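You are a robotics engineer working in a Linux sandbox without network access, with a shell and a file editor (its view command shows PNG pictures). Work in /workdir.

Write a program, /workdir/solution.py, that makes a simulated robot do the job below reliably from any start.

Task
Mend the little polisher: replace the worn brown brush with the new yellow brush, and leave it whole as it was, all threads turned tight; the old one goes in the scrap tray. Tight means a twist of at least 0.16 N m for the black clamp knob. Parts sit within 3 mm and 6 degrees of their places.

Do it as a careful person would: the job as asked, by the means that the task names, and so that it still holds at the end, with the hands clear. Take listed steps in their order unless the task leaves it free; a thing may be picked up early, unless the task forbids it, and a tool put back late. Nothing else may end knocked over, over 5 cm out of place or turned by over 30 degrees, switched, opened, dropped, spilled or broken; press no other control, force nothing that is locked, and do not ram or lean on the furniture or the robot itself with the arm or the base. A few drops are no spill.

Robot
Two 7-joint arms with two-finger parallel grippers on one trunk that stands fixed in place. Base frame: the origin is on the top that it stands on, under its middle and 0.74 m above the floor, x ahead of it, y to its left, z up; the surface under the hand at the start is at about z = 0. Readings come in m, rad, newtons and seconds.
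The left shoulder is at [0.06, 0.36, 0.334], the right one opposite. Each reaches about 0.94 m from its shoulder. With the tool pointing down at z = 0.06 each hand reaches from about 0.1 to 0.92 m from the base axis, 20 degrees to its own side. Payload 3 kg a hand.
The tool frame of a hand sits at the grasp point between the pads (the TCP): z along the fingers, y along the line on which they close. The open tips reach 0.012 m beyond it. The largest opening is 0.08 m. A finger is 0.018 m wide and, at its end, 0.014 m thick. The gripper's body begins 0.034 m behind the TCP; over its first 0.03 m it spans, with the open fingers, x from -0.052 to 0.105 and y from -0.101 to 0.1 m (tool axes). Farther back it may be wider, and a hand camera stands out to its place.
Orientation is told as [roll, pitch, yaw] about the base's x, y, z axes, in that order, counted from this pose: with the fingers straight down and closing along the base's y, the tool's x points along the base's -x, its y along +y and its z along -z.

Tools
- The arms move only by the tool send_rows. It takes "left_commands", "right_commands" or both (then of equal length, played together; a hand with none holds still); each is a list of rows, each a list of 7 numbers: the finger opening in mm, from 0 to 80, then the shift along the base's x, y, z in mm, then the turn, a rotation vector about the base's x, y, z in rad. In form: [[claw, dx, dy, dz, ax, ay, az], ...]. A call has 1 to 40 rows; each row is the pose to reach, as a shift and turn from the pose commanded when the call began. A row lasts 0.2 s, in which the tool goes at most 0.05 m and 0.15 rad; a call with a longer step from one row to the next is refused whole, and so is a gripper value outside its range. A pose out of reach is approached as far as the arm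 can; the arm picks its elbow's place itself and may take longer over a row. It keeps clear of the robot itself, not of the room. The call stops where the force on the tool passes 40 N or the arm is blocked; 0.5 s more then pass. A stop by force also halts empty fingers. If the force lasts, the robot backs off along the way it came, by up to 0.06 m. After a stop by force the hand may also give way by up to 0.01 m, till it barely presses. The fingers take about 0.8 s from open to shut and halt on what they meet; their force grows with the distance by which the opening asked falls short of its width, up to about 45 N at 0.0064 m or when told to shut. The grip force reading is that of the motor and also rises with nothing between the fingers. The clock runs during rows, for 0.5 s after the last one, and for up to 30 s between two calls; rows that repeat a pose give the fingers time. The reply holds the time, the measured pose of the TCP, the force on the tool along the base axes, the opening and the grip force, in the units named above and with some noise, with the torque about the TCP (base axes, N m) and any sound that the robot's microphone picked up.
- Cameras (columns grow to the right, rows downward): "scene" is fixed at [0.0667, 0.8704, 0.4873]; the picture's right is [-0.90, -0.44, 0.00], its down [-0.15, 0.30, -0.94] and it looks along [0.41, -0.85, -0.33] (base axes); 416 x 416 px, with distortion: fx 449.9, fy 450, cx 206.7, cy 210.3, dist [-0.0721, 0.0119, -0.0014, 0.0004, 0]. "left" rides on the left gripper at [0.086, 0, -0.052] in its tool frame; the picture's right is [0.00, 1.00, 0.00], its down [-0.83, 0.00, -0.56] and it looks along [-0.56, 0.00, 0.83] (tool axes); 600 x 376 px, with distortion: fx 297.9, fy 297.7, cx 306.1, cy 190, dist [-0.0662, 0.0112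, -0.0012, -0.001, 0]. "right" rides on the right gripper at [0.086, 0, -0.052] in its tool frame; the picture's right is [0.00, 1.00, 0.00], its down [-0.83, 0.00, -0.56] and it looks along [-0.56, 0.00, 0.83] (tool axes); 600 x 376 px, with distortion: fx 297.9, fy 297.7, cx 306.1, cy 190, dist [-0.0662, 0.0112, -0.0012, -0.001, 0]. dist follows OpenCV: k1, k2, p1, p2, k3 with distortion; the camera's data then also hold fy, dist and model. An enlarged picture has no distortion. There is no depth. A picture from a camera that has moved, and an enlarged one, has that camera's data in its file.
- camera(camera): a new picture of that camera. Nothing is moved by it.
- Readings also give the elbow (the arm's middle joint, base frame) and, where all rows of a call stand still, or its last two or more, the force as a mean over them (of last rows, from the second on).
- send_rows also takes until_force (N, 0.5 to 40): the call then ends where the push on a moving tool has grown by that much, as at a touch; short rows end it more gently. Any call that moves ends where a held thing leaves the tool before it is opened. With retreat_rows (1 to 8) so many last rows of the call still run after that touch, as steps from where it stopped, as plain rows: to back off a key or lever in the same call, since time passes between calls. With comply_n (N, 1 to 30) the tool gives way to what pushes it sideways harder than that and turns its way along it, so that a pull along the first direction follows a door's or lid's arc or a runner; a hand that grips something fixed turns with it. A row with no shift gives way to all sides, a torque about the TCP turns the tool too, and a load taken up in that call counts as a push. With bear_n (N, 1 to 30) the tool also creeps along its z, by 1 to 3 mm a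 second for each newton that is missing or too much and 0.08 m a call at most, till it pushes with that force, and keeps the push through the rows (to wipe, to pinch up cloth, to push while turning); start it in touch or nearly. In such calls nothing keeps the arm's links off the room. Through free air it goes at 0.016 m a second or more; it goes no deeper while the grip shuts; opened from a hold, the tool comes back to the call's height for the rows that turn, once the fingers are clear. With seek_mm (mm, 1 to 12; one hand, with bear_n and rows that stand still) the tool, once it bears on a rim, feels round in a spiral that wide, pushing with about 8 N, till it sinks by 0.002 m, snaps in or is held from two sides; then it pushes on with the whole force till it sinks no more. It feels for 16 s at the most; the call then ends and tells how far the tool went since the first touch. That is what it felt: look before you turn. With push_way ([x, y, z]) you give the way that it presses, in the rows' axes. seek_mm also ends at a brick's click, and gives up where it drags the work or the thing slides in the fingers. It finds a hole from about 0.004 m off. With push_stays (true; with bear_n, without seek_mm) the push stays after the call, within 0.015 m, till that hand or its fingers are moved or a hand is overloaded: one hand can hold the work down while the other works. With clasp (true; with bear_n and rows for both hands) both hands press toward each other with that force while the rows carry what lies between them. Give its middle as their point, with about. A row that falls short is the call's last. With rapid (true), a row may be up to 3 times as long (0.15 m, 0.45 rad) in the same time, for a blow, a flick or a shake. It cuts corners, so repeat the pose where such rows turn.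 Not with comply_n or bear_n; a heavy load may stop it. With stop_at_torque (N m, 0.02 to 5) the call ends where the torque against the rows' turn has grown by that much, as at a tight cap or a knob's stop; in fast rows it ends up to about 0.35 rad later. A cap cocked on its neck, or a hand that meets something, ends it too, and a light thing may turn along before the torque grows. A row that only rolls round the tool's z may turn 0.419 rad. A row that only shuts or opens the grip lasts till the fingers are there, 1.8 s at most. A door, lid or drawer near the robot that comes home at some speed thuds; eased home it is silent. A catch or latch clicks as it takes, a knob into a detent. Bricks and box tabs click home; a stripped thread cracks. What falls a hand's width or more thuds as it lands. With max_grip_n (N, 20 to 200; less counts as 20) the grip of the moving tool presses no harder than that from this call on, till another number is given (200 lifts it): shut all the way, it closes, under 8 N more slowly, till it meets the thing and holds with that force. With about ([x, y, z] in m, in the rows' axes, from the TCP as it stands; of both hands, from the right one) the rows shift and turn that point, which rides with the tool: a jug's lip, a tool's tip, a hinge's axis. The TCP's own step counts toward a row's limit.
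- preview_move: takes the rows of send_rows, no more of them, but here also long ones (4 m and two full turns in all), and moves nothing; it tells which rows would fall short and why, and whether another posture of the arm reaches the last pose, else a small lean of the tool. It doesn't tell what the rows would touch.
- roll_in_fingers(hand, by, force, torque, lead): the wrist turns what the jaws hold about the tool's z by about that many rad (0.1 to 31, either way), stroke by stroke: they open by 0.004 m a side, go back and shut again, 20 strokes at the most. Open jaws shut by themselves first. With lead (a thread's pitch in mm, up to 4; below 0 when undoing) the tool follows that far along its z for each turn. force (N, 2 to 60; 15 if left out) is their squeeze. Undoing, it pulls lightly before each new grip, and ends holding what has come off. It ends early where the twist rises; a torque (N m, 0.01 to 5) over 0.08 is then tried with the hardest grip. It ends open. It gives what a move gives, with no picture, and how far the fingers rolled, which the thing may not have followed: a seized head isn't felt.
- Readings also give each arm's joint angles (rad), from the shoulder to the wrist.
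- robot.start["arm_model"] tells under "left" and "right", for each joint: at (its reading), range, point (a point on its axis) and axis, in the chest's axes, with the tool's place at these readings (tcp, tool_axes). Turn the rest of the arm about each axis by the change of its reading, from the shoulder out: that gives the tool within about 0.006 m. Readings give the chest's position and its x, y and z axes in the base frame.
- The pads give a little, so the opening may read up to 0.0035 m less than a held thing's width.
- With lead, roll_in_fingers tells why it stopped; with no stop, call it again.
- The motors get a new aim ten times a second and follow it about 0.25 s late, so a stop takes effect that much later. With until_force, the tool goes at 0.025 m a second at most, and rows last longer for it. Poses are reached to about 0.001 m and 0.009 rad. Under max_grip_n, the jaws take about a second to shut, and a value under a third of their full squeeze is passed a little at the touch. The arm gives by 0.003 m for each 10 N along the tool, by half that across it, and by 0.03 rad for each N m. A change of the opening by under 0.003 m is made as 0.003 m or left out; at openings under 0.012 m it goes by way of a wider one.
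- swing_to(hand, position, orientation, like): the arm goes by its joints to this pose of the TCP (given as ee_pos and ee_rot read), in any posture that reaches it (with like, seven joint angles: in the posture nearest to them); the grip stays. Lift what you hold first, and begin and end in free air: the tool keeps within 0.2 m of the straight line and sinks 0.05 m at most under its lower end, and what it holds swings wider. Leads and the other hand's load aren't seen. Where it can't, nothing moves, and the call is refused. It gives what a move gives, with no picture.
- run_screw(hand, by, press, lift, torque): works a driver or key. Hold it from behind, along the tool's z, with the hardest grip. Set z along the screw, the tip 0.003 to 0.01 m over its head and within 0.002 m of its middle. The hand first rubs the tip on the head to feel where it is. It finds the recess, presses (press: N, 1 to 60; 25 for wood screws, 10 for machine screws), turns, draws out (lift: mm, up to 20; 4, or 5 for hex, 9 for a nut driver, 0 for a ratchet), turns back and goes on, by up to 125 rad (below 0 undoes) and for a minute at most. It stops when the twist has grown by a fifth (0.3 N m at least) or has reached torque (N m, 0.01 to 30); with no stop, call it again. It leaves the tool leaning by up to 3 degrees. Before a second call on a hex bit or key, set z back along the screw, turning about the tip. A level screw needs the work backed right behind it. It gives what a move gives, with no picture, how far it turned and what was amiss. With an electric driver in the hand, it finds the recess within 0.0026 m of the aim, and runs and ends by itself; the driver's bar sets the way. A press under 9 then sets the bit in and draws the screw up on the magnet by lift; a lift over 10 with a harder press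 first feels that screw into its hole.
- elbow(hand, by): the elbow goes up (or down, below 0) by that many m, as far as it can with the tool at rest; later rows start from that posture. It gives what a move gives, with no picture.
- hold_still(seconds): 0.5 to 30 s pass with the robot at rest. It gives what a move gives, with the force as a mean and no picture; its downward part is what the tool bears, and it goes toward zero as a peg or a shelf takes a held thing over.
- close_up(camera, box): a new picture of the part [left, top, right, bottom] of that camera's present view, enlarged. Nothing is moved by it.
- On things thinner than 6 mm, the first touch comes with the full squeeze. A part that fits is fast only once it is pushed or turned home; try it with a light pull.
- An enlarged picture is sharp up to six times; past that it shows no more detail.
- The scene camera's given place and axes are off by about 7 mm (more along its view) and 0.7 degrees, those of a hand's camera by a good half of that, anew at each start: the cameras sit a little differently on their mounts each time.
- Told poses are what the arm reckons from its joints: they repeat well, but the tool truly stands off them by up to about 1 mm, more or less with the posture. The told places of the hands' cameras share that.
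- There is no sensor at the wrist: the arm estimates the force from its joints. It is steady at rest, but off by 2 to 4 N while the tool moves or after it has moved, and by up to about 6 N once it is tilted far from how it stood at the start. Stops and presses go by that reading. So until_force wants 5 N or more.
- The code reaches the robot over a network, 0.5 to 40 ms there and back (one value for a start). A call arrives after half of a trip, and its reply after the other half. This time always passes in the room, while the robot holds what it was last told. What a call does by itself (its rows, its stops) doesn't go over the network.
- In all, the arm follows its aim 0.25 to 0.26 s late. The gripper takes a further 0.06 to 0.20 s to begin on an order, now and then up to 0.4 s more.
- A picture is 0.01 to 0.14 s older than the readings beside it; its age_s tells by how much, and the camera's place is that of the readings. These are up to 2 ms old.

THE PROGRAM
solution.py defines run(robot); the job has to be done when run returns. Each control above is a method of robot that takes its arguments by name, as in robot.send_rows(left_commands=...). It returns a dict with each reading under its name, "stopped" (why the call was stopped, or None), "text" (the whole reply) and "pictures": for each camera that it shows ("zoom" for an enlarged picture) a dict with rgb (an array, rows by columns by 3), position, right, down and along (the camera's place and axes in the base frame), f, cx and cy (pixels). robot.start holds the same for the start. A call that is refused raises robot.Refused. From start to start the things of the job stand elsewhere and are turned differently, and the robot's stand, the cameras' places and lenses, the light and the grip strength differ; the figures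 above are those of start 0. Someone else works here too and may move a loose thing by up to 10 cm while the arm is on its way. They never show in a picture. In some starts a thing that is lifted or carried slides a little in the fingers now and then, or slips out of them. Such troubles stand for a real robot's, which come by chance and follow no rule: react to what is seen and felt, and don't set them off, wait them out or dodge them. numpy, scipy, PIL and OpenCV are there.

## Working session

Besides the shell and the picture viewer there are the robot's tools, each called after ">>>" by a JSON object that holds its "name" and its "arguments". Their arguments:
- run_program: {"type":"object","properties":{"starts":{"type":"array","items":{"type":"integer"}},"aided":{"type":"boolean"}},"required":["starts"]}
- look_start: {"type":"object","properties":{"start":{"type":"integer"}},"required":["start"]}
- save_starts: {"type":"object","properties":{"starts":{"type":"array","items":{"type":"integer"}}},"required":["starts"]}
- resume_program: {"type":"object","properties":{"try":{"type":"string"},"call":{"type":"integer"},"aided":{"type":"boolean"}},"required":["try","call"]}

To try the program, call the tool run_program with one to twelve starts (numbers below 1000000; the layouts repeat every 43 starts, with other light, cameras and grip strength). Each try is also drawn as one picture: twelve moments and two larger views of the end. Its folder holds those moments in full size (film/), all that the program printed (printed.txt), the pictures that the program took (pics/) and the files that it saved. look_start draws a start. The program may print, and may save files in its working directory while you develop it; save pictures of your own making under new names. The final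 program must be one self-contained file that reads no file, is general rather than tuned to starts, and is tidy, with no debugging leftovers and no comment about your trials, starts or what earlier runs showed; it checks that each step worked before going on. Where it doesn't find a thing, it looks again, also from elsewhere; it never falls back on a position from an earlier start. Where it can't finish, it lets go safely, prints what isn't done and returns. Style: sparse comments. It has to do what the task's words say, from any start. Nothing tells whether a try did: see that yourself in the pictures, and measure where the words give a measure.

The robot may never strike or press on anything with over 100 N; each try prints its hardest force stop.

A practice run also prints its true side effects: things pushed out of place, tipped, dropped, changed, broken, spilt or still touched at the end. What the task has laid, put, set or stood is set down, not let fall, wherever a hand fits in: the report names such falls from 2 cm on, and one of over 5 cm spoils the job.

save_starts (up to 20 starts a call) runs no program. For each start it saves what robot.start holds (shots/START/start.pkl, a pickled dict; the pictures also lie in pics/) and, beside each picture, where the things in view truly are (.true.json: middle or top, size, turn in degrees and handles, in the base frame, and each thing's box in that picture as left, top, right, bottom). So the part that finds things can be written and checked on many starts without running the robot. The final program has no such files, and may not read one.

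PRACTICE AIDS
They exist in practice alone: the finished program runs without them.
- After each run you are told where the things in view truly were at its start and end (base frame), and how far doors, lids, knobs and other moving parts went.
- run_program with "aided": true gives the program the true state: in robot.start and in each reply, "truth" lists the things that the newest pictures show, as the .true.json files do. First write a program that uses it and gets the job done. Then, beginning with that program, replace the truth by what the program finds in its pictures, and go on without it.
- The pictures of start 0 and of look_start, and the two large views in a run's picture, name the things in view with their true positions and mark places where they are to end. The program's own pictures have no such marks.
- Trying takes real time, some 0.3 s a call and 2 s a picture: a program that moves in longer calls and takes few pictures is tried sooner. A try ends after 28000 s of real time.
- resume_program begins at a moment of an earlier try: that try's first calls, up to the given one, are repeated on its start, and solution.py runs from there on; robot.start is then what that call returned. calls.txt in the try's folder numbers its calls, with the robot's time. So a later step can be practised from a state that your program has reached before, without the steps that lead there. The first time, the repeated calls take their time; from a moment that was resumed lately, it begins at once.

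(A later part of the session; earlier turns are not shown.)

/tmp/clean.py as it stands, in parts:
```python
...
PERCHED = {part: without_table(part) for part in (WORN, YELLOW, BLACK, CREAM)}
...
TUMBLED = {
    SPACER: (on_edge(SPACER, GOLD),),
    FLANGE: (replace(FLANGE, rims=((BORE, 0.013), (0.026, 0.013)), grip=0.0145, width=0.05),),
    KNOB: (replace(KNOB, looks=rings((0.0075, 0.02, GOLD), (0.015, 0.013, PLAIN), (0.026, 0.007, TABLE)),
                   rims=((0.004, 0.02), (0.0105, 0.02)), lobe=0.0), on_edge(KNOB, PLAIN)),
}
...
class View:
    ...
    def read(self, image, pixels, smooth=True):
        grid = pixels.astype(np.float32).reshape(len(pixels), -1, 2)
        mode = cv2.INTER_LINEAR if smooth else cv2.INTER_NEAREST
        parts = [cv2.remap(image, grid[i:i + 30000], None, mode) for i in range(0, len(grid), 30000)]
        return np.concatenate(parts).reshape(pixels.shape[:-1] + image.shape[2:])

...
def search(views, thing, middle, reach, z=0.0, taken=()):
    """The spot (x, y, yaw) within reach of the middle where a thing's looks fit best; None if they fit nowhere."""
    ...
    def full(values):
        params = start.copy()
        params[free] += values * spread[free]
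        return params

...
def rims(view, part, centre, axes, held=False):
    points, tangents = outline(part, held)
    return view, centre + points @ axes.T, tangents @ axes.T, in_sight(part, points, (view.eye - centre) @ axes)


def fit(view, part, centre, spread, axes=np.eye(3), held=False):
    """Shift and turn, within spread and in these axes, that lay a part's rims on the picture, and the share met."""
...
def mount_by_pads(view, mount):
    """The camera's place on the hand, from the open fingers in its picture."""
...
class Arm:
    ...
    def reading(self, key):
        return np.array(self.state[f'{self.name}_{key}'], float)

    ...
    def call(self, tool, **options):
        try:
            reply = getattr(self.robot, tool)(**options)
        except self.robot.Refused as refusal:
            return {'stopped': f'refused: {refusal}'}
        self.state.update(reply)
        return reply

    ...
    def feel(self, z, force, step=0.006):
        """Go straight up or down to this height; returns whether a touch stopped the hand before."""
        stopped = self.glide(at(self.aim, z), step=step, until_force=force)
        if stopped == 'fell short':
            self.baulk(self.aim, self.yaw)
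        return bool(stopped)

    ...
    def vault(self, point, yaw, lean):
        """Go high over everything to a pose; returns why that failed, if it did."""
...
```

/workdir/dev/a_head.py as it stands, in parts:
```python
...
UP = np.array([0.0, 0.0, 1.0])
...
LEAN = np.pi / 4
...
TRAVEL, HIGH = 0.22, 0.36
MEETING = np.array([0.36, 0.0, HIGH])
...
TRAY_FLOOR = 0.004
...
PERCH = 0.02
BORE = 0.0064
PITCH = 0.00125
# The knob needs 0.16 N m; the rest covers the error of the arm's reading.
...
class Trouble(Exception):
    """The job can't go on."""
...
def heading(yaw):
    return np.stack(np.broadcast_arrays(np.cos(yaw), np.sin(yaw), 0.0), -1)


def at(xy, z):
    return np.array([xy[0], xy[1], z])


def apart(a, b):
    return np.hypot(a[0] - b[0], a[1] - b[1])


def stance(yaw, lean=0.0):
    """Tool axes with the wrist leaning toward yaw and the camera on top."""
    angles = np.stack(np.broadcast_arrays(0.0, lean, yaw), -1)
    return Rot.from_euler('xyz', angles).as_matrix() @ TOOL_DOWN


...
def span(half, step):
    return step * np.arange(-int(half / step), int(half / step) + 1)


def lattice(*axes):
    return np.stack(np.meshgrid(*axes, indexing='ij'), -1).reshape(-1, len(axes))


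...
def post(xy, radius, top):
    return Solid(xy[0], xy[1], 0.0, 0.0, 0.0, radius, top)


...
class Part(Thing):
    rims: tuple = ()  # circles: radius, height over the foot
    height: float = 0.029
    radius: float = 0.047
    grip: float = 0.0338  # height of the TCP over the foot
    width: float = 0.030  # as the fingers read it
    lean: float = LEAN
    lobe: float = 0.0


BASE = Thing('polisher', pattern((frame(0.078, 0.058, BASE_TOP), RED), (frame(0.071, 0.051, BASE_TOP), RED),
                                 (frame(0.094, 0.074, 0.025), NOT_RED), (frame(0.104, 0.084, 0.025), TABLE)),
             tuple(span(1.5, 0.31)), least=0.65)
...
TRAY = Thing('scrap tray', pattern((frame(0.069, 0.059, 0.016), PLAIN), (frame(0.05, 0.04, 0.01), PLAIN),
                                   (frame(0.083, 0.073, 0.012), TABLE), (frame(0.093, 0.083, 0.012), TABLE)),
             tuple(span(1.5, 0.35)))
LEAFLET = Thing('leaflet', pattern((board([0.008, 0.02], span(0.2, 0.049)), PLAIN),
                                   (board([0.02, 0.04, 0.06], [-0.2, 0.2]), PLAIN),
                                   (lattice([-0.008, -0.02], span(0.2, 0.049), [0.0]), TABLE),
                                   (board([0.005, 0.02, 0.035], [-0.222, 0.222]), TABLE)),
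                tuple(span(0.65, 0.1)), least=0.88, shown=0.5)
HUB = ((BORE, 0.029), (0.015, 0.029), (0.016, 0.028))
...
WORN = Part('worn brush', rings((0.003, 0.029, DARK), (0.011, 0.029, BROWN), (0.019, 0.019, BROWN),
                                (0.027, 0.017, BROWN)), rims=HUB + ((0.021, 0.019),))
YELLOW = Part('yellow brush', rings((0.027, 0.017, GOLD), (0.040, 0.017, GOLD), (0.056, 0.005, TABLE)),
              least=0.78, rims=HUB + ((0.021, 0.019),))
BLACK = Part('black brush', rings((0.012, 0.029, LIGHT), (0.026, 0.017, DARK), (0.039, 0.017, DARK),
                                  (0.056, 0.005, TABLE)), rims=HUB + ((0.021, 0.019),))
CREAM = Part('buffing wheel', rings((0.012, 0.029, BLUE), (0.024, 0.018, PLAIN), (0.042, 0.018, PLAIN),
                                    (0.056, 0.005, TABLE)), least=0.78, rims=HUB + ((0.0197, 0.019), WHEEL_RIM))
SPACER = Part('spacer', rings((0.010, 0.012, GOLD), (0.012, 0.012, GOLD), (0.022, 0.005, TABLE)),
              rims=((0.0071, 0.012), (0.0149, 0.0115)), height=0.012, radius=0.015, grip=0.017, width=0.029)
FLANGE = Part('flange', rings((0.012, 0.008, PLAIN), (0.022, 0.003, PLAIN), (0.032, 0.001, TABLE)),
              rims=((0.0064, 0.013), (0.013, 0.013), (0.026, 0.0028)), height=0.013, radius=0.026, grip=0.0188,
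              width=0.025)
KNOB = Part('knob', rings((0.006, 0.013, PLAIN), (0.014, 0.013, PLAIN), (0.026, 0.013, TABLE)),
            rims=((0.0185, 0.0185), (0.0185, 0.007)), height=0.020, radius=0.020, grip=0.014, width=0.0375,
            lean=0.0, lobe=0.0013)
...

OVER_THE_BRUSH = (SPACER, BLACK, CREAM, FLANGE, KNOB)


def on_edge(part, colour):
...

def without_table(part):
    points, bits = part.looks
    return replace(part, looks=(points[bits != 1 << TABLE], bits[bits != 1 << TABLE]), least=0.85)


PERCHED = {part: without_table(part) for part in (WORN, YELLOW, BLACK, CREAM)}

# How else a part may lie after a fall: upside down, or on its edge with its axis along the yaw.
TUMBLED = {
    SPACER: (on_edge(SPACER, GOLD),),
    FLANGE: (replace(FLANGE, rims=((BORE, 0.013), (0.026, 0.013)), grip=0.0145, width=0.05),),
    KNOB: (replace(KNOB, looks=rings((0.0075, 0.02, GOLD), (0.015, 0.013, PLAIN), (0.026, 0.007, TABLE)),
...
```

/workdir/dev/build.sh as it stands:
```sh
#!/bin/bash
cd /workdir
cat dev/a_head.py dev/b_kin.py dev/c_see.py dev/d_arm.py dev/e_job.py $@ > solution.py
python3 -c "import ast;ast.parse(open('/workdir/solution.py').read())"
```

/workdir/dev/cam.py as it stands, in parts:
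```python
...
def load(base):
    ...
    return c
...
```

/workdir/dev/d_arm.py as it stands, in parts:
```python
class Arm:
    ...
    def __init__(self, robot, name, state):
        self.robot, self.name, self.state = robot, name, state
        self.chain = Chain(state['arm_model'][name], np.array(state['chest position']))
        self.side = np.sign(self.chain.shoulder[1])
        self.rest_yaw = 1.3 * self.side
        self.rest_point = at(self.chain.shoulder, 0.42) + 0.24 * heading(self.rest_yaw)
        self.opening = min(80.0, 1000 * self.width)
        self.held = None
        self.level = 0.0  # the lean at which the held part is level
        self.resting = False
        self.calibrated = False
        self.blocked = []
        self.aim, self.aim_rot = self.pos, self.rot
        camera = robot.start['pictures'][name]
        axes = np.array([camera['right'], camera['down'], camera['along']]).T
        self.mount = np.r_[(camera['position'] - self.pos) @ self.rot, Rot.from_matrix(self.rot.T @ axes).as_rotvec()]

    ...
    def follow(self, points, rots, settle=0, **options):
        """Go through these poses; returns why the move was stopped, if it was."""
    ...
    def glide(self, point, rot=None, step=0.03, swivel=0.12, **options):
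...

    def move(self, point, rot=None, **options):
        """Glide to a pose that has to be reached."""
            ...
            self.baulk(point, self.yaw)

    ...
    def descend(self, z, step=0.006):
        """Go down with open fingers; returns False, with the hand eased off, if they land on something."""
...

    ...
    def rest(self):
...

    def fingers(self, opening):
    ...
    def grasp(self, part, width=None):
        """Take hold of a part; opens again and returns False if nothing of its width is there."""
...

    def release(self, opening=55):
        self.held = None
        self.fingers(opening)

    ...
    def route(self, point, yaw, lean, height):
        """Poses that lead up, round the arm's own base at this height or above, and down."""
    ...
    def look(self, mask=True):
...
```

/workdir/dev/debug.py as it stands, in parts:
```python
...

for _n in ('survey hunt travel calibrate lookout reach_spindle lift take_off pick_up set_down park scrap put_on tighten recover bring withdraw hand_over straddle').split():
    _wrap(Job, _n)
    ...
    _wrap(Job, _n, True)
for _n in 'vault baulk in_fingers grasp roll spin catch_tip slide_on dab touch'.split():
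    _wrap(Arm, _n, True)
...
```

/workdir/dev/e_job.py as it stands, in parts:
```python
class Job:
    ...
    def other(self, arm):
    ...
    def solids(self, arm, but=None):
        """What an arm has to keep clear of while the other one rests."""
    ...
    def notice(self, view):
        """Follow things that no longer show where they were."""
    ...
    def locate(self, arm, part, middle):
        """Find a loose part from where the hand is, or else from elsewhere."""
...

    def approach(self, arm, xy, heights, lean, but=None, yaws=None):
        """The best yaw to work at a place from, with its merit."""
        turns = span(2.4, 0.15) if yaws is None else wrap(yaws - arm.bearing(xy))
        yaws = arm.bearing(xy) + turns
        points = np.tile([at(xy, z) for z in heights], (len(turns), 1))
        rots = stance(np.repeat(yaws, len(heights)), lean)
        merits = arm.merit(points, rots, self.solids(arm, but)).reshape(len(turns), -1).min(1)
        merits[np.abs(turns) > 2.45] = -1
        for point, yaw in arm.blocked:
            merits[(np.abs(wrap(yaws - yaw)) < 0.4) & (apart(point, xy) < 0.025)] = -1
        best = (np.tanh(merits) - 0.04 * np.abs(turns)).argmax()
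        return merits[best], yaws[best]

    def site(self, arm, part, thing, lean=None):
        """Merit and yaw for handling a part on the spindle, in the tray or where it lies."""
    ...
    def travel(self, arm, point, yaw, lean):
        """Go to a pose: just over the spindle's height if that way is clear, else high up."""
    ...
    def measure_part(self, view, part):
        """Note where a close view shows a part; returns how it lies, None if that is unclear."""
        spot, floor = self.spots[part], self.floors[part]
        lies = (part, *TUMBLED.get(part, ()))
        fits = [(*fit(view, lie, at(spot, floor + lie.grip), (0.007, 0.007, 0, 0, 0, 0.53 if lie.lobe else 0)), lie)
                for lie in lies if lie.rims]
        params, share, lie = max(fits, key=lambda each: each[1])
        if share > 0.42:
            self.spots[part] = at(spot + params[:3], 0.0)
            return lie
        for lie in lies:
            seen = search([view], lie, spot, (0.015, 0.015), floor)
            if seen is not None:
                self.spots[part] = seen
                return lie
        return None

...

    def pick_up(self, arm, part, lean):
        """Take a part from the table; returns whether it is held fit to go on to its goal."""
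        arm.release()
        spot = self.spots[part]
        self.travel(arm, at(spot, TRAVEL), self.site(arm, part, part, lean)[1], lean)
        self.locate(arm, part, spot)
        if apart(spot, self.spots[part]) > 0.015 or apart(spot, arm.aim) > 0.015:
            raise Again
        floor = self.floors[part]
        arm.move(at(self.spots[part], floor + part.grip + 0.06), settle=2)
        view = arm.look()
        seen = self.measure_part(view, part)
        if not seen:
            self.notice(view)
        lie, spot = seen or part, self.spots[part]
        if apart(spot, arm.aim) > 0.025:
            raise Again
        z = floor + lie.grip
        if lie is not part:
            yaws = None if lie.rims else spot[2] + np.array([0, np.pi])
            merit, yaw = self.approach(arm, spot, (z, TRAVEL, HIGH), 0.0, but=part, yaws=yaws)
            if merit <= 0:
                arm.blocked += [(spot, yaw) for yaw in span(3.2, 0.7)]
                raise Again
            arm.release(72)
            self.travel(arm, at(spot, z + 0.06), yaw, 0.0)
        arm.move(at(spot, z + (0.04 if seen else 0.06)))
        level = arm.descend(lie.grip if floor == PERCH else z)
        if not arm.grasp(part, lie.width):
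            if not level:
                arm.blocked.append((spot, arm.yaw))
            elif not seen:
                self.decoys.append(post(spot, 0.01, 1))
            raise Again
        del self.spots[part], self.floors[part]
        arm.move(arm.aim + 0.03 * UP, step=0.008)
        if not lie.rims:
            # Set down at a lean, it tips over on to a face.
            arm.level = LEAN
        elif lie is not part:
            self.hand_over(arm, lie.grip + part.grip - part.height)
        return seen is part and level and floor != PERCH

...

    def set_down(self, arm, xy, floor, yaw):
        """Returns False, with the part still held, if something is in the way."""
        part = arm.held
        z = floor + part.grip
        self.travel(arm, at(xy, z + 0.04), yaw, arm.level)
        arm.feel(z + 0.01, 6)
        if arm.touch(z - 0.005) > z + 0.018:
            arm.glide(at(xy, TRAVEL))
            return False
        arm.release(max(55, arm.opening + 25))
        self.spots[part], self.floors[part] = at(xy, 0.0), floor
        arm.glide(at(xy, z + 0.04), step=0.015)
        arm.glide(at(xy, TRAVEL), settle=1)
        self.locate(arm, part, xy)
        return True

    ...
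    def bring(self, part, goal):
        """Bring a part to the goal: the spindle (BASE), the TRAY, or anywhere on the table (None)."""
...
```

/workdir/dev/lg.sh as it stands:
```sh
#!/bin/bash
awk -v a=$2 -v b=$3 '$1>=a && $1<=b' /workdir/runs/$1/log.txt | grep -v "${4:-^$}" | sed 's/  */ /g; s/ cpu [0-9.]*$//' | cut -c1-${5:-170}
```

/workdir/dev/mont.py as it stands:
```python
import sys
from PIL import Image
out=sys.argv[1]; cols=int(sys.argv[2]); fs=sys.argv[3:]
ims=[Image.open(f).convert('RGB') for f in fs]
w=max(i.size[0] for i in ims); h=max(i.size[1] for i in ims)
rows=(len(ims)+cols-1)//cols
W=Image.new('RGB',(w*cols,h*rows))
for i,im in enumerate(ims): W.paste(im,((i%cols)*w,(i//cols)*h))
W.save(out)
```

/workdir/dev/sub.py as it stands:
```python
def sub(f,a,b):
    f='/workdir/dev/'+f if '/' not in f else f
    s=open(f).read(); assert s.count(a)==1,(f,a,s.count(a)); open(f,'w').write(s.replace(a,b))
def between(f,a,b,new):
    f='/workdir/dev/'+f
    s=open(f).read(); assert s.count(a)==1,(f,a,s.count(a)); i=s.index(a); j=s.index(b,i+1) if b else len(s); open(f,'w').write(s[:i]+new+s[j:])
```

```bash
cd /workdir; python3 - <<'E'
exec(open('dev/sub.py').read())
sub('a_head.py',"""    lobe: float = 0.0
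""","""    lobe: float = 0.0
    aside: float = 0.0  # how far off its axis the fingers take it
""")
sub('a_head.py',"""OVER_THE_BRUSH = (SPACER, BLACK, CREAM, FLANGE, KNOB)
""","""OVER_THE_BRUSH = (SPACER, BLACK, CREAM, FLANGE, KNOB)
WHEELS = (WORN, YELLOW, BLACK, CREAM)
""")
sub('a_head.py',"""def without_table(part):""",'''def on_hub(wheel):
    """Upside down, a wheel fits between the fingers only near its rim."""
    face = tuple((radius, z + 0.01) for radius, z in wheel.rims[len(HUB):])
    return replace(wheel, rims=((0.0071, wheel.height), *face), grip=0.018, width=0.078, aside=0.032)


def without_table(part):''')
sub('a_head.py',"""for part in (WORN, YELLOW, BLACK, CREAM)}""","""for part in WHEELS}""")
sub('a_head.py',"""TUMBLED = {
""","""TUMBLED = {
    **{wheel: (on_hub(wheel),) for wheel in WHEELS},
""")
sub('d_arm.py',"""        self.held = None
        self.fingers(opening)""","""        self.held = None
        self.fingers(min(opening, 80))""")
sub('e_job.py',"""    def approach(self, arm, xy, heights, lean, but=None, yaws=None):""","""    def approach(self, arm, xy, heights, lean, but=None, yaws=None, aside=0.0):""")
sub('e_job.py',"""        points = np.tile([at(xy, z) for z in heights], (len(turns), 1))
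        rots = stance(np.repeat(yaws, len(heights)), lean)
        merits = arm.merit(points, rots, self.solids(arm, but)).reshape(len(turns), -1).min(1)""",
"""        each = np.repeat(yaws, len(heights))
        points = np.tile([at(xy, z) for z in heights], (len(turns), 1)) - aside * heading(each)
        merits = arm.merit(points, stance(each, lean), self.solids(arm, but)).reshape(len(turns), -1).min(1)""")
between('e_job.py',"""        fits = [(*fit(view, lie, at(spot, floor""","""        for lie in lies:
            seen = search""","""        fits = [(*fit(view, lie, at(spot, z + lie.grip), (0.007, 0.007, 0, 0, 0, 0.53 if lie.lobe else 0)), lie, z)
                for lie in lies if lie.rims for z in {floor, 0.0}]
        params, share, lie, z = max(fits, key=lambda each: each[1])
        if share > (0.56 if lie.aside else 0.42):
            self.spots[part], self.floors[part] = at(spot + params[:3], 0.0), z
            return lie
""")
between('e_job.py',"""    def pick_up(self, arm, part, lean):""","""    def set_down(""",'''    def pick_up(self, arm, part, lean):
        """Take a part from the table; returns whether it is held fit to go on to its goal."""
        arm.release()
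        spot = self.spots[part]
        self.travel(arm, at(spot, TRAVEL), self.site(arm, part, part, lean)[1], lean)
        self.locate(arm, part, spot)
        if apart(spot, self.spots[part]) > 0.015 or apart(spot, arm.aim) > 0.015:
            raise Again
        arm.move(at(self.spots[part], self.floors[part] + part.grip + 0.06), settle=2)
        view = arm.look()
        seen = self.measure_part(view, part)
        if not seen:
            self.notice(view)
        lie, spot, floor = seen or part, self.spots[part], self.floors[part]
        if apart(spot, arm.aim) > 0.025:
            raise Again
        if lie is part:
            arm.move(at(spot, floor + part.grip + (0.04 if seen else 0.06)))
            level = arm.descend(part.grip)
        else:
            level = self.straddle_tumbled(arm, part, lie)
        if not arm.grasp(part, lie.width):
            if not level or lie.aside:
                arm.blocked.append((spot, arm.yaw))
            elif not seen:
                self.decoys.append(post(spot, 0.01, 1))
            raise Again
        del self.spots[part], self.floors[part]
        arm.move(arm.aim + 0.03 * UP, step=0.008)
        if not lie.rims:
            # Set down at a lean, it tips over on to a face.
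            arm.level = LEAN
        elif lie is not part:
            self.hand_over(arm, lie)
        return seen is part and level and floor != PERCH

    def straddle_tumbled(self, arm, part, lie):
        """Bring the open fingers round a part that isn't upright; returns False if they land on something."""
        point = at(self.spots[part], self.floors[part] + lie.grip)
        yaws = None if lie.rims else self.spots[part][2] + np.array([0, np.pi])
        merit, yaw = self.approach(arm, point, (point[2], TRAVEL, HIGH), 0.0, part, yaws, 1.4 * lie.aside)
        if merit <= 0:
            arm.blocked += [(point, yaw) for yaw in span(3.2, 0.7)]
            raise Again
        aside = lie.aside * heading(yaw)
        arm.release(80 if lie.aside else 72)
        self.travel(arm, point - 1.4 * aside + 0.04 * UP, yaw, 0.0)
        level = arm.descend(point[2])
        if level and lie.aside:
            arm.move(point - 0.9 * aside, step=0.004, settle=1)
        return level

    def hand_over(self, giver, lie):
        """Turn the held part over: the other hand takes it from the far end."""
        taker, part = self.other(giver), giver.held
        out, yaw = np.array([0, taker.side, 0]), taker.side * np.pi / 2
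        far_end = MEETING - lie.aside * UP + (lie.grip + part.grip - part.height) * out
        sideways = stance(yaw, np.pi / 2)
        taker.release(62)
        if (giver.follow(*giver.route(MEETING, -yaw, np.pi / 2, MEETING[2]))
                or taker.follow(*taker.route(far_end + 0.1 * out, yaw, np.pi / 2, MEETING[2]))
                or taker.glide(taker.aim, sideways @ Rot.from_euler('z', yaw).as_matrix(), swivel=0.3)):
            raise Trouble(f"the hands can't meet to turn the {part.name} over")
        taker.glide(far_end, step=0.01, until_force=8)
        if taker.grasp(part):
            taker.level = 0.0
            giver.release(80)
        giver.glide(MEETING - 0.1 * out + lie.aside * UP)
        taker.glide(MEETING + 0.1 * out)
        taker.glide(taker.aim, sideways, swivel=0.3)

''')
E
grep -n "_NAMES\b" dev/debug.py | head -2; sed -i 's/hand_over straddle/hand_over straddle straddle_tumbled/' dev/debug.py
cat > dev/x12.py <<'E'


def run(robot):
    import pickle
    now = dict(robot.start)
    robot.start = pickle.load(open('/workdir/shots/12928/start.pkl', 'rb'))
    job = Job(robot)
    job.arms[0].state.update({k: v for k, v in now.items() if k != 'arm_model'})
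    for arm in job.arms:
        arm.aim, arm.aim_rot, arm.opening = arm.pos, arm.rot, 1000 * arm.width
    views = []
    for arm in job.arms:
        arm.release(80)
        arm.rest()
        arm.mount, share = mount_by_pads(arm.look(mask=False), arm.mount)
        arm.calibrated = True
    job.stack = [YELLOW, SPACER]
    job.spots = {BASE: np.array([0.278, 0.139, np.radians(-46)]), TRAY: np.array([0.26, 0.335, np.pi / 2]), LEAFLET: np.array([0.494, 0.105, np.radians(2)])}
    for part, xy in {BLACK: (0.363, 0.011), CREAM: (0.174, -0.175), FLANGE: (0.376, -0.125), KNOB: (0.443, 0.0), WORN: (0.257, 0.334)}.items():
        job.spots[part], job.floors[part] = at(xy, 0.0), TRAY_FLOOR if part is WORN else 0.0
    cells = lattice(np.arange(0.1, 0.55, 0.025), np.arange(-0.6, 0.6, 0.025), [0.0])
    job.room = cells, np.full(len(cells), 0.2)
    try:
        job.bring(BLACK, BASE)
    finally:
        print(open('log.txt').read()[-6000:])
E
dev/build.sh dev/debug.py dev/x12.py
```

```text
8:_NAMES = {'polisher': 'little polisher', 'scrap tray': 'scrap tray', 'leaflet': 'polisher leaflet', 'worn brush': 'worn brown brush',
35:    tr = _TRUTH.get(_NAMES.get(thing.name))
```

>>> {"name": "resume_program", "arguments": {"try": "048_start12928", "call": 520, "aided": true}}

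```text
start 12928: the program crashed; ended at 1039 s after 85 calls; force stops 0; side effects: none; picture: runs/051_start12928/film.png
truly, at the start (base frame, m): little polisher middle [0.278, 0.139, 0.085], turned -46.0 degrees; new yellow brush middle [0.272, -0.052, 0.015], turned 152.0 degrees; black shine brush middle [0.278, 0.139, 0.102], turned -46.0 degrees; cream buffing wheel middle [0.278, 0.139, 0.131], turned -46.0 degrees; steel flange middle [0.278, 0.139, 0.152], turned -46.0 degrees; black clamp knob middle [0.278, 0.139, 0.169], turned -46.0 degrees; worn brown brush middle [0.278, 0.139, 0.061], turned -46.0 degrees; scrap tray top [0.26, 0.335, 0.004], turned -90.0 degrees; polisher leaflet middle [0.59, 0.108, 0.133], turned -88.0 degrees
truly, at the end (base frame, m): little polisher middle [0.278, 0.139, 0.085], turned -46.0 degrees; new yellow brush middle [0.278, 0.139, 0.061], turned -154.0 degrees; brass spacer middle [0.278, 0.14, 0.081], turned -32.0 degrees; black shine brush middle [0.387, 0.032, 0.015], turned 152.0 degrees; black clamp knob middle [0.445, -0.001, 0.01], turned -22.0 degrees; worn brown brush middle [0.257, 0.334, 0.019], turned 1.0 degrees; scrap tray top [0.26, 0.335, 0.004], turned -90.0 degrees; polisher leaflet middle [0.59, 0.108, 0.133], turned -88.0 degrees; scrap tray middle [0.26, 0.335, 0.011], turned -90.0 degrees
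.1] cpu 0.1
1002.4 #69    straddle_tumbled(right,black brush,black brush)
1003.9 #70     travel(right,[0.4186,0.019 ,0.058 ],2.5487,0.0000)
1022.0 #75    straddle_tumbled -> True
1024.2 #77    grasp(right,black brush,0.0780) -> False cpu 0.0
1024.2 #77   !! pick_up raised Again  line 1186
1024.2 #77   choose(black brush,polisher) -> (right,0.7854,polisher) cpu 0.1
1024.2 #77   pick_up(right,black brush,0.7854)
1026.2 #78    travel(right,[0.3814,0.0441,0.22  ],-1.5013,0.7854)
1027.8 #79       [send_rows right pos=[0.4047,0.0282,0.118 ] F=[ 0.4,-1.2, 0.2] w=0.0540 stop=stopped in row 6 (right hand): the held thing left the tool; the comma]
1036.7 #82     vault(right,[0.3814,0.0441,0.22  ],-1.5013,0.7854) -> None cpu 0.0
1036.7 #83    find(black brush,(view15),[0.3814,0.0441,0.    ],(0.1300,0.1300)) -> True spot=[0.3879,0.0322,0.    ] err_mm=[0.9 0.2] cpu 0.0
1038.7 #85     fit(view16,black brush,[0.3879,0.0322,0.0338],(0.0070,0.0070,0,0,0,0)) -> ([-0.0012, 0.0011, 0.    , 0.    , 0.    , 0.    ],0.1823) cpu 0.0
1038.7 #85     fit(view16,black brush,[0.3879,0.0322,0.018 ],(0.0070,0.0070,0,0,0,0)) -> ([-0.0003, 0.0008, 0.    , 0.    , 0.    , 0.    ],0.8229) cpu 0.0
1038.7 #85    measure_part(view16,black brush) -> black brush spot=[0.3876,0.0331,0.    ] err_mm=[0.6 1.1] cpu 0.1
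1038.7 #85    straddle_tumbled(right,black brush,black brush)
1038.7 #85    !! straddle_tumbled raised Again  line 1203
1038.7 #85   !! pick_up raised Again  line 1203
1038.7 #85   !! choose raised Trouble neither arm can reach the black brush line 1026
1038.7 #85  !! bring raised Trouble neither arm can reach the black brush line 1026

Traceback (most recent call last):
  File "solution.py", line 1571, in run
    job.bring(BLACK, BASE)
    ~~~~~~~~~^^^^^^^^^^^^^
  File "solution.py", line 1451, in inner
    out = fn(*a, **k)
  File "solution.py", line 1348, in bring
    self.carry(part, goal)
    ~~~~~~~~~~^^^^^^^^^^^^
  File "solution.py", line 1324, in carry
    arm, lean, goal = self.choose(part, goal)
                      ~~~~~~~~~~~^^^^^^^^^^^^
  File "solution.py", line 1451, in inner
    out = fn(*a, **k)
  File "solution.py", line 1026, in choose
    raise Trouble(f'neither arm can reach the {part.name}')
<run_path>.Trouble: neither arm can reach the black brush
```

```bash
cd /workdir; dev/lg.sh 051_start12928 860 1030 "fit(\|find(" 160
```

```text
 871.3 #4 vault(left,[0.1241,0.5913,0.42 ],1.3000,0.7854) -> None
 871.3 #5 mount_by_pads(view1,[ 0.0873,-0.0006,-0.052 ,-0.4692,-0.4662, 1.5218]) -> ([ 0.0884,-0.0013,-0.0542,-0.4667,-0.4672, 1.5193],1.0000)
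 875.2 #9 vault(right,[ 0.1241,-0.5913, 0.42 ],-1.3000,0.7854) -> None
 875.2 #10 mount_by_pads(view2,[ 0.0867,-0.0002,-0.0515,-0.4682,-0.4662, 1.522 ]) -> ([ 0.0877, 0.0014,-0.0535,-0.4672,-0.467 , 1.5185],0.9844)
 875.2 #10 bring(black brush,polisher)
 875.2 #10 choose(black brush,polisher) -> (left,0.7854,polisher)
 875.2 #10 pick_up(left,black brush,0.7854)
 876.8 #11 travel(left,[0.363,0.011,0.22 ],-1.0057,0.7854)
 888.1 #16 measure_part(view4,black brush) -> black brush spot=[0.364 ,0.0108,0. ] err_mm=[ 1. -0.2]
 888.1 #16 straddle_tumbled(left,black brush,black brush)
 889.5 #17 travel(left,[ 0.3377,-0.0255, 0.058 ],0.9456,0.0000)
 902.5 #21 straddle_tumbled -> True
 905.0 #23 grasp(left,black brush,0.0780) -> False
 905.0 #23 !! pick_up raised Again line 1186
 905.0 #23 choose(black brush,polisher) -> (left,0.7854,polisher)
 905.0 #23 pick_up(left,black brush,0.7854)
 906.2 #24 travel(left,[0.364 ,0.0108,0.22 ],-1.0044,0.7854)
 914.7 #27 !! pick_up raised Again line 1167
 914.7 #27 choose(black brush,polisher) -> (left,0.7854,polisher)
 914.7 #27 pick_up(left,black brush,0.7854)
 914.7 #27 travel(left,[0.3763,0.026 ,0.22 ],-1.2624,0.7854)
 918.5 #31 measure_part(view7,black brush) -> black brush spot=[0.3755,0.0251,0. ] err_mm=[ 0.5 -0.9]
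 918.5 #31 straddle_tumbled(left,black brush,black brush)
 918.5 #31 !! straddle_tumbled raised Again line 1203
 918.5 #31 !! pick_up raised Again line 1203
 926.5 #34 vault(left,[0.1241,0.5913,0.42 ],1.3000,0.7854) -> None
 926.5 #34 choose(black brush,polisher) -> (right,0.7854,polisher)
 926.5 #34 pick_up(right,black brush,0.7854)
 927.9 #35 travel(right,[0.3755,0.0251,0.22 ],-1.2157,0.7854)
 939.7 #40 measure_part(view9,black brush) -> black brush spot=[0.3759,0.0259,0. ] err_mm=[ 0.9 -0.1]
 939.7 #40 straddle_tumbled(right,black brush,black brush)
 941.0 #41 travel(right,[ 0.3654,-0.0176, 0.058 ],1.3347,0.0000)
 955.9 #46 straddle_tumbled -> True
 958.2 #48 grasp(right,black brush,0.0780) -> False
 958.2 #48 !! pick_up raised Again line 1186
 958.2 #48 choose(black brush,polisher) -> (right,0.7854,polisher)
 958.2 #48 pick_up(right,black brush,0.7854)
 959.4 #49 travel(right,[0.3759,0.0259,0.22 ],-1.2153,0.7854)
 969.3 #52 !! pick_up raised Again line 1167
 969.3 #52 choose(black brush,polisher) -> (right,0.7854,polisher)
 969.3 #52 pick_up(right,black brush,0.7854)
 969.3 #52 travel(right,[0.3817,0.0435,0.22 ],-1.5025,0.7854)
 973.1 #56 measure_part(view12,black brush) -> black brush spot=[0.3805,0.0435,0. ] err_mm=[0.5 0.5]
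 973.1 #56 straddle_tumbled(right,black brush,black brush)
 974.4 #57 travel(right,[0.3526,0.0084,0.058 ],0.8994,0.0000)
 986.8 #60 [send_rows right pos=[0.3529,0.0081,0.0251] F=[ 0.7,-0.6, 0.6] w=0.0800 stop=stopped in row 7 (right hand): the force on the tool changed by as muc]
 987.6 #61 straddle_tumbled -> False
 989.8 #63 grasp(right,black brush,0.0780) -> False
 989.8 #63 !! pick_up raised Again line 1186
 989.8 #63 choose(black brush,polisher) -> (right,0.7854,polisher)
 989.8 #63 pick_up(right,black brush,0.7854)
 991.1 #64 travel(right,[0.3805,0.0435,0.22 ],-1.3506,0.7854)
1002.4 #69 measure_part(view14,black brush) -> black brush spot=[0.3814,0.0441,0. ] err_mm=[1.4 1.1]
1002.4 #69 straddle_tumbled(right,black brush,black brush)
1003.9 #70 travel(right,[0.4186,0.019 ,0.058 ],2.5487,0.0000)
1022.0 #75 straddle_tumbled -> True
1024.2 #77 grasp(right,black brush,0.0780) -> False
1024.2 #77 !! pick_up raised Again line 1186
1024.2 #77 choose(black brush,polisher) -> (right,0.7854,polisher)
1024.2 #77 pick_up(right,black brush,0.7854)
1026.2 #78 travel(right,[0.3814,0.0441,0.22 ],-1.5013,0.7854)
1027.8 #79 [send_rows right pos=[0.4047,0.0282,0.118 ] F=[ 0.4,-1.2, 0.2] w=0.0540 stop=stopped in row 6 (right hand): the held thing left the tool; the comma]
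```

```bash
cd /workdir; cat > dev/x11.py <<'E'


def run(robot):
    import pickle
    now = dict(robot.start)
    robot.start = pickle.load(open('/workdir/shots/12928/start.pkl', 'rb'))
    job = Job(robot)
    job.arms[0].state.update({k: v for k, v in now.items() if k != 'arm_model'})
    for arm in job.arms:
        arm.aim, arm.aim_rot, arm.opening = arm.pos, arm.rot, 1000 * arm.width
    arm = job.arms[1]
    def tell():
        for t in robot.camera(camera='right')['truth']:
            if t['name'] == 'black shine brush':
                return np.array(t['centre']), np.radians(t['yaw'])
    arm.release(80)
    yaw = 1.5
    arm.vault(np.array([0.363, -0.03, 0.15]), yaw, 0.0)
    c, a = tell()
    arm.glide(at(c, 0.06) - 0.047 * heading(yaw))
    arm.descend(0.018)
    arm.glide(at(c, 0.018) - 0.030 * heading(yaw), step=0.004, settle=1)
    arm.fingers(72)
    arm.glide(at(arm.aim, 0.07))
    arm.glide(np.array([0.33, -0.27, 0.07]), stance(0))
    arm.glide(at(arm.aim, 0.0185), step=0.01, settle=1)
    arm.release(80)
    print('moved', tell())
    for opening in OPENINGS:
        for phase in PHASES:
            arm.glide(arm.aim - 0.01 * heading(arm.yaw) + 0.04 * UP)
            c, a = tell()
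            want = np.clip(np.arctan2(-0.27 - c[1], 0.45 - c[0]), -1.2, 1.2)
            if c[0] > 0.42:
                want = 2.3 if c[1] < -0.3 else -2.3
            yaw = a + np.radians(phase + 36 * np.round((np.degrees(want - a) - phase) / 36))
            arm.glide(at(c, 0.058) - 0.045 * heading(yaw), stance(yaw), swivel=0.14)
            arm.descend(0.018, step=0.01)
            arm.glide(at(c, 0.018) - 0.029 * heading(yaw), step=0.004, settle=1)
            c1, a1 = tell()
            arm.fingers(opening)
            w = arm.width
            f = arm.reading('grasp_force')
            arm.call('hold_still', seconds=8)
            c2, a2 = tell()
            print(opening, phase, 'in', np.round((c1 - arm.pos) @ heading(yaw), 3), 'phase', round(np.degrees(yaw - a1) % 36), 'w', w, arm.width, 'f', f, 'after', np.round((c2 - arm.pos) @ heading(yaw), 3), round(np.degrees(yaw - a2) % 36))
            arm.release(80)


OPENINGS, PHASES = (73, 69), (0, 6, 12, 18, 24, 30)
E
dev/build.sh dev/x11.py
```

```text
(no output)
```

>>> {"name": "resume_program", "arguments": {"try": "048_start12928", "call": 520, "aided": true}}

```text
start 12928: the program crashed; ended at 893 s after 16 calls; force stops 0; side effects: none; picture: runs/052_start12928/film.png
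truly, at the start (base frame, m): little polisher middle [0.278, 0.139, 0.085], turned -46.0 degrees; new yellow brush middle [0.272, -0.052, 0.015], turned 152.0 degrees; black shine brush middle [0.278, 0.139, 0.102], turned -46.0 degrees; cream buffing wheel middle [0.278, 0.139, 0.131], turned -46.0 degrees; steel flange middle [0.278, 0.139, 0.152], turned -46.0 degrees; black clamp knob middle [0.278, 0.139, 0.169], turned -46.0 degrees; worn brown brush middle [0.278, 0.139, 0.061], turned -46.0 degrees; scrap tray top [0.26, 0.335, 0.004], turned -90.0 degrees; polisher leaflet middle [0.59, 0.108, 0.133], turned -88.0 degrees
truly, at the end (base frame, m): 
moved None
Traceback (most recent call last):
  File "solution.py", line 1429, in run
    c, a = tell()
    ^^^^
TypeError: cannot unpack non-iterable NoneType object
```

```bash
cd /workdir; ls runs/052_start12928/pics | tail -8; tail -18 runs/052_start12928/calls.txt | tr '\n' ';'; cd runs/052_start12928; python3 /workdir/dev/mont.py /tmp/m.png 3 $(ls pics/*_right.png | tail -3)
```

```text
580_right.json
580_right.png
589_right.json
589_right.png
591_right.json
591_right.png
519 863.5 s send_rows;520 867.3 s swing_to;521 868.9 s send_rows;522 869.6 s send_rows;523 873.8 s swing_to;524 876.1 s send_rows;525 876.1 s camera;526 877.5 s send_rows;527 879.7 s send_rows;528 881.4 s send_rows;529 883.0 s send_rows;530 884.0 s send_rows;531 888.8 s send_rows;532 890.8 s send_rows;533 891.7 s send_rows;534 891.7 s camera;535 892.7 s send_rows;536 892.7 s camera;
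```

View /tmp/m.png

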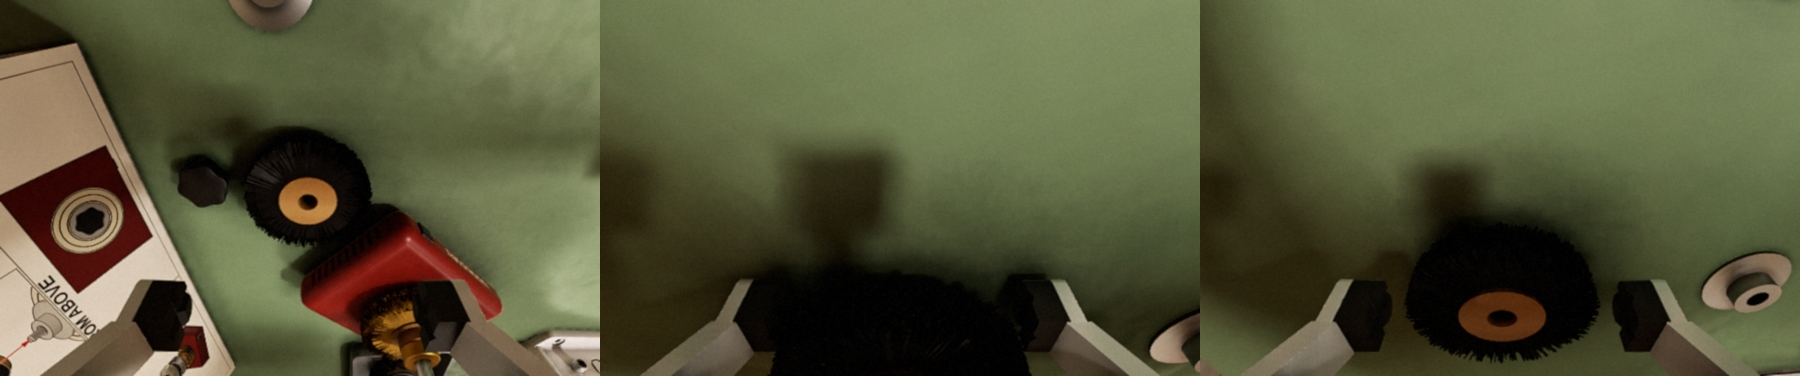

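```bash
cd /workdir; python3 - <<'E'
s=open('dev/x11.py').read()
s=s.replace("""        for t in robot.camera(camera='right')['truth']:
            if t['name'] == 'black shine brush':
                return np.array(t['centre']), np.radians(t['yaw'])
""","""        for cam in ('left', 'right', 'scene'):
            for t in robot.camera(camera=cam)['truth']:
                if t['name'] == 'black shine brush':
                    return np.array(t['centre']), np.radians(t['yaw'])
        print('unseen')
        return arm.pos + 0.03 * heading(arm.yaw), 0
""").replace("""    print('moved', tell())
""","""    job.arms[0].vault(np.array([0.45, 0.12, 0.33]), 1.4, 1.45)
    print('moved', tell())
""")
open('dev/x11.py','w').write(s)
E
dev/build.sh dev/x11.py
```

```text
(no output)
```

>>> {"name": "resume_program", "arguments": {"try": "048_start12928", "call": 520, "aided": true}}

```text
start 12928: the program ran to its end; ended at 1102 s after 155 calls; force stops 2, the hardest at 40 N; side effects: none; picture: runs/053_start12928/film.png
truly, at the start (base frame, m): little polisher middle [0.278, 0.139, 0.085], turned -46.0 degrees; new yellow brush middle [0.272, -0.052, 0.015], turned 152.0 degrees; black shine brush middle [0.278, 0.139, 0.102], turned -46.0 degrees; cream buffing wheel middle [0.278, 0.139, 0.131], turned -46.0 degrees; steel flange middle [0.278, 0.139, 0.152], turned -46.0 degrees; black clamp knob middle [0.278, 0.139, 0.169], turned -46.0 degrees; worn brown brush middle [0.278, 0.139, 0.061], turned -46.0 degrees; scrap tray top [0.26, 0.335, 0.004], turned -90.0 degrees; polisher leaflet middle [0.59, 0.108, 0.133], turned -88.0 degrees
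truly, at the end (base frame, m): 
moved (array([0.363, 0.017, 0.015]), np.float64(2.8099800957108707))
73 0 in 0.037 phase 2 w 0.073 0.073 f 0.1 after 0.039 4
73 6 in 0.031 phase 6 w 0.073 0.073 f 0.0 after 0.036 5
73 12 in 0.033 phase 9 w 0.073 0.073 f 0.1 after 0.037 9
unseen
73 18 in 0.03 phase 0 w 0.079 0.0788 f 22.3 after 0.032 17
unseen
unseen
73 24 in 0.03 phase 24 w 0.073 0.073 f 0.0 after 0.04 5
73 30 in 0.031 phase 31 w 0.073 0.073 f 0.2 after 0.038 28
69 0 in 0.03 phase 1 w 0.069 0.069 f 0.1 after 0.041 34
69 6 in 0.03 phase 5 w 0.069 0.069 f 0.1 after 0.038 32
69 12 in 0.033 phase 10 w 0.069 0.069 f 0.1 after 0.038 5
69 18 in 0.035 phase 15 w 0.0688 0.0688 f 0.1 after 0.047 3
69 24 in 0.032 phase 28 w 0.0688 0.0688 f 0.1 after 0.039 36
unseen
unseen
unseen
69 30 in 0.029 phase 30 w 0.0688 0.0688 f 0.1 after 0.03 30
```

```bash
cd /workdir; cat > dev/x11.py <<'E'


def run(robot):
    import pickle
    now = dict(robot.start)
    robot.start = pickle.load(open('/workdir/shots/12928/start.pkl', 'rb'))
    job = Job(robot)
    job.arms[0].state.update({k: v for k, v in now.items() if k != 'arm_model'})
    for arm in job.arms:
        arm.aim, arm.aim_rot, arm.opening = arm.pos, arm.rot, 1000 * arm.width
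    arm = job.arms[1]
    lie = TUMBLED[BLACK][0]

    def pinch(centre, yaw):
        notes = []
        arm.glide(at(centre, 0.058) - 0.045 * heading(yaw), stance(yaw))
        arm.descend(0.018, step=0.01)
        for k in range(6):
            arm.move(at(centre, 0.018) - 0.029 * heading(yaw), step=0.003, settle=1)
            if arm.grasp(BLACK, 0.078):
                notes.append(arm.width)
                return k, notes
            centre = arm.aim + 0.04 * heading(yaw)
            yaw += 0.314 * (-1) ** k
            arm.move(at(centre, 0.018) - 0.039 * heading(yaw), stance(yaw), step=0.006)
        return None, notes

    def see():
        view = arm.look()
        s = search([view], PERCHED[BLACK], arm.aim, (0.1, 0.1), 0.01)
        p, share = fit(view, lie, at(s, 0.018), (0.007, 0.007, 0, 0, 0, 0))
        return at(s + p[:3], 0)

    arm.release(80)
    arm.mount, share = mount_by_pads(arm.look(mask=False), arm.mount)
    arm.vault(np.array([0.363, -0.03, 0.12]), 1.5, 0.0)
    print(pinch(see(), 1.42))
    rng = np.random.default_rng(1)
    for trial in range(12):
        try:
            if arm.held:
                arm.glide(at(arm.aim, 0.07))
                arm.glide(np.array([0.33, -0.29, 0.07]), stance(0))
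                arm.call('hold_still', seconds=10)
                print('   held', arm.width)
                arm.feel(0.0175, 6)
        except Slip:
            print('   slipped')
        arm.release(80)
        arm.glide(arm.aim - 0.01 * heading(arm.yaw) + 0.1 * UP, settle=1)
        c = see()
        print(np.round(c, 3), pinch(c, rng.uniform(-0.35, 0.35)))
E
dev/build.sh dev/x11.py
```

```text
(no output)
```

>>> {"name": "resume_program", "arguments": {"try": "048_start12928", "call": 520}}

```text
start 12928: the program ran to its end; ended at 1228 s after 182 calls; force stops 0; side effects: sp soft is still touched; picture: runs/054_start12928/film.png
truly, at the start (base frame, m): little polisher middle [0.278, 0.139, 0.085], turned -46.0 degrees; new yellow brush middle [0.272, -0.052, 0.015], turned 152.0 degrees; black shine brush middle [0.278, 0.139, 0.102], turned -46.0 degrees; cream buffing wheel middle [0.278, 0.139, 0.131], turned -46.0 degrees; steel flange middle [0.278, 0.139, 0.152], turned -46.0 degrees; black clamp knob middle [0.278, 0.139, 0.169], turned -46.0 degrees; worn brown brush middle [0.278, 0.139, 0.061], turned -46.0 degrees; scrap tray top [0.26, 0.335, 0.004], turned -90.0 degrees; polisher leaflet middle [0.59, 0.108, 0.133], turned -88.0 degrees
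truly, at the end (base frame, m): little polisher middle [0.278, 0.139, 0.085], turned -46.0 degrees; new yellow brush middle [0.278, 0.139, 0.061], turned -154.0 degrees; brass spacer middle [0.278, 0.14, 0.081], turned -32.0 degrees; black shine brush middle [0.362, -0.292, 0.015], turned -91.0 degrees; steel flange middle [0.376, -0.125, 0.007], turned -9.0 degrees; black clamp knob middle [0.443, 0.0, 0.01], turned -21.0 degrees; worn brown brush middle [0.257, 0.334, 0.019], turned 1.0 degrees; scrap tray top [0.26, 0.335, 0.004], turned -90.0 degrees
(0, [0.079])
   held 0.0788
[ 0.36  -0.291  0.   ] (0, [0.0788])
   held 0.0788
[ 0.36  -0.291  0.   ] (1, [0.079])
   held 0.079
[ 0.36 -0.29  0.  ] (1, [0.079])
   held 0.0788
[ 0.361 -0.29   0.   ] (1, [0.078])
   held 0.078
[ 0.362 -0.29   0.   ] (2, [0.0784])
   held 0.0784
[ 0.361 -0.29   0.   ] (0, [0.0776])
   held 0.0776
[ 0.362 -0.289  0.   ] (1, [0.078])
   held 0.0778
[ 0.362 -0.29   0.   ] (1, [0.0788])
   held 0.0788
[ 0.361 -0.291  0.   ] (1, [0.0782])
   held 0.078
[ 0.361 -0.29   0.   ] (1, [0.0772])
   held 0.0772
[ 0.363 -0.29   0.   ] (1, [0.0788])
   held 0.0788
[ 0.36  -0.291  0.   ] (0, [0.0786])
```

```bash
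cd /workdir; python3 - <<'E'
exec(open('dev/sub.py').read())
sub('d_arm.py',"""    def release(self, opening=55):""",'''    def pinch_rim(self, wheel, lie):
        """Take the wheel just ahead of the open fingers by its rim, at another place whenever it is squeezed out."""
        for turn in (0.31, -0.31) * 3:
            self.glide(self.aim + 0.014 * heading(self.yaw), step=0.003, settle=1, until_force=12)
            if self.grasp(wheel, lie.width):
                return True
            centre, yaw = self.aim + 0.04 * heading(self.yaw), self.yaw + turn
            self.move(centre - STANDOFF * heading(yaw), stance(yaw), step=0.006)
        return False

    def release(self, opening=55):''')
sub('a_head.py',"""BORE = 0.0064
""","""# How far from a wheel's axis the open fingers come down beside its rim.
STANDOFF = 0.043
BORE = 0.0064
""")
between('e_job.py',"""        if lie is part:
            arm.move(at(spot, floor""","""        del self.spots[part], self.floors[part]""","""        if lie is part:
            arm.move(at(spot, floor + part.grip + (0.04 if seen else 0.06)))
        else:
            self.reach_tumbled(arm, part, lie)
        level = arm.descend(lie.grip)
        if not (level and arm.pinch_rim(part, lie) if lie.aside else arm.grasp(part, lie.width)):
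            if not level:
                arm.blocked.append((spot, arm.yaw))
            elif not seen:
                self.decoys.append(post(spot, 0.01, 1))
            arm.glide(arm.aim + 0.03 * UP)
            raise Again
""")
between('e_job.py',"""    def straddle_tumbled(""","""    def hand_over(""",'''    def reach_tumbled(self, arm, part, lie):
        """Bring the open fingers straight over a part that isn't upright."""
        spot, z = self.spots[part], self.floors[part] + lie.grip
        yaws = None if lie.rims else spot[2] + np.array([0, np.pi])
        standoff, opening = (STANDOFF, 80) if lie.aside else (0.0, 72)
        merit, yaw = self.approach(arm, spot, (z, TRAVEL, HIGH), 0.0, part, yaws, standoff)
        if merit <= 0:
            arm.blocked += [(spot, yaw) for yaw in span(3.2, 0.7)]
            raise Again
        arm.release(opening)
        self.travel(arm, at(spot, z + 0.04) - standoff * heading(yaw), yaw, 0.0)

''')
sub('e_job.py',"yaws=None, aside=0.0)","yaws=None, standoff=0.0)")
sub('e_job.py',"- aside * heading(each)","- standoff * heading(each)")
E
sed -i 's/straddle_tumbled/reach_tumbled/; s/slide_on dab touch/slide_on dab touch pinch_rim/' dev/debug.py; sed -i 's/        print(open(.log.txt.).read()\[-6000:\])/        pass/' dev/x12.py; dev/build.sh dev/debug.py dev/x12.py
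```

```text
(no output)
```

>>> {"name": "resume_program", "arguments": {"try": "048_start12928", "call": 520, "aided": true}}

```text
start 12928: the program ran to its end; ended at 1002 s after 71 calls; force stops 0; side effects: none; picture: runs/055_start12928/film.png
truly, at the start (base frame, m): little polisher middle [0.278, 0.139, 0.085], turned -46.0 degrees; new yellow brush middle [0.272, -0.052, 0.015], turned 152.0 degrees; black shine brush middle [0.278, 0.139, 0.102], turned -46.0 degrees; cream buffing wheel middle [0.278, 0.139, 0.131], turned -46.0 degrees; steel flange middle [0.278, 0.139, 0.152], turned -46.0 degrees; black clamp knob middle [0.278, 0.139, 0.169], turned -46.0 degrees; worn brown brush middle [0.278, 0.139, 0.061], turned -46.0 degrees; scrap tray top [0.26, 0.335, 0.004], turned -90.0 degrees; polisher leaflet middle [0.59, 0.108, 0.133], turned -88.0 degrees
truly, at the end (base frame, m): little polisher middle [0.278, 0.139, 0.085], turned -46.0 degrees; new yellow brush middle [0.278, 0.139, 0.061], turned -154.0 degrees; brass spacer middle [0.278, 0.14, 0.081], turned -32.0 degrees; black shine brush middle [0.278, 0.139, 0.102], turned -174.0 degrees; black clamp knob middle [0.443, 0.0, 0.01], turned -21.0 degrees; worn brown brush middle [0.257, 0.334, 0.019], turned 1.0 degrees; scrap tray top [0.26, 0.335, 0.004], turned -90.0 degrees; scrap tray middle [0.26, 0.335, 0.011], turned -90.0 degrees; polisher leaflet middle [0.59, 0.108, 0.133], turned -88.0 degrees
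```

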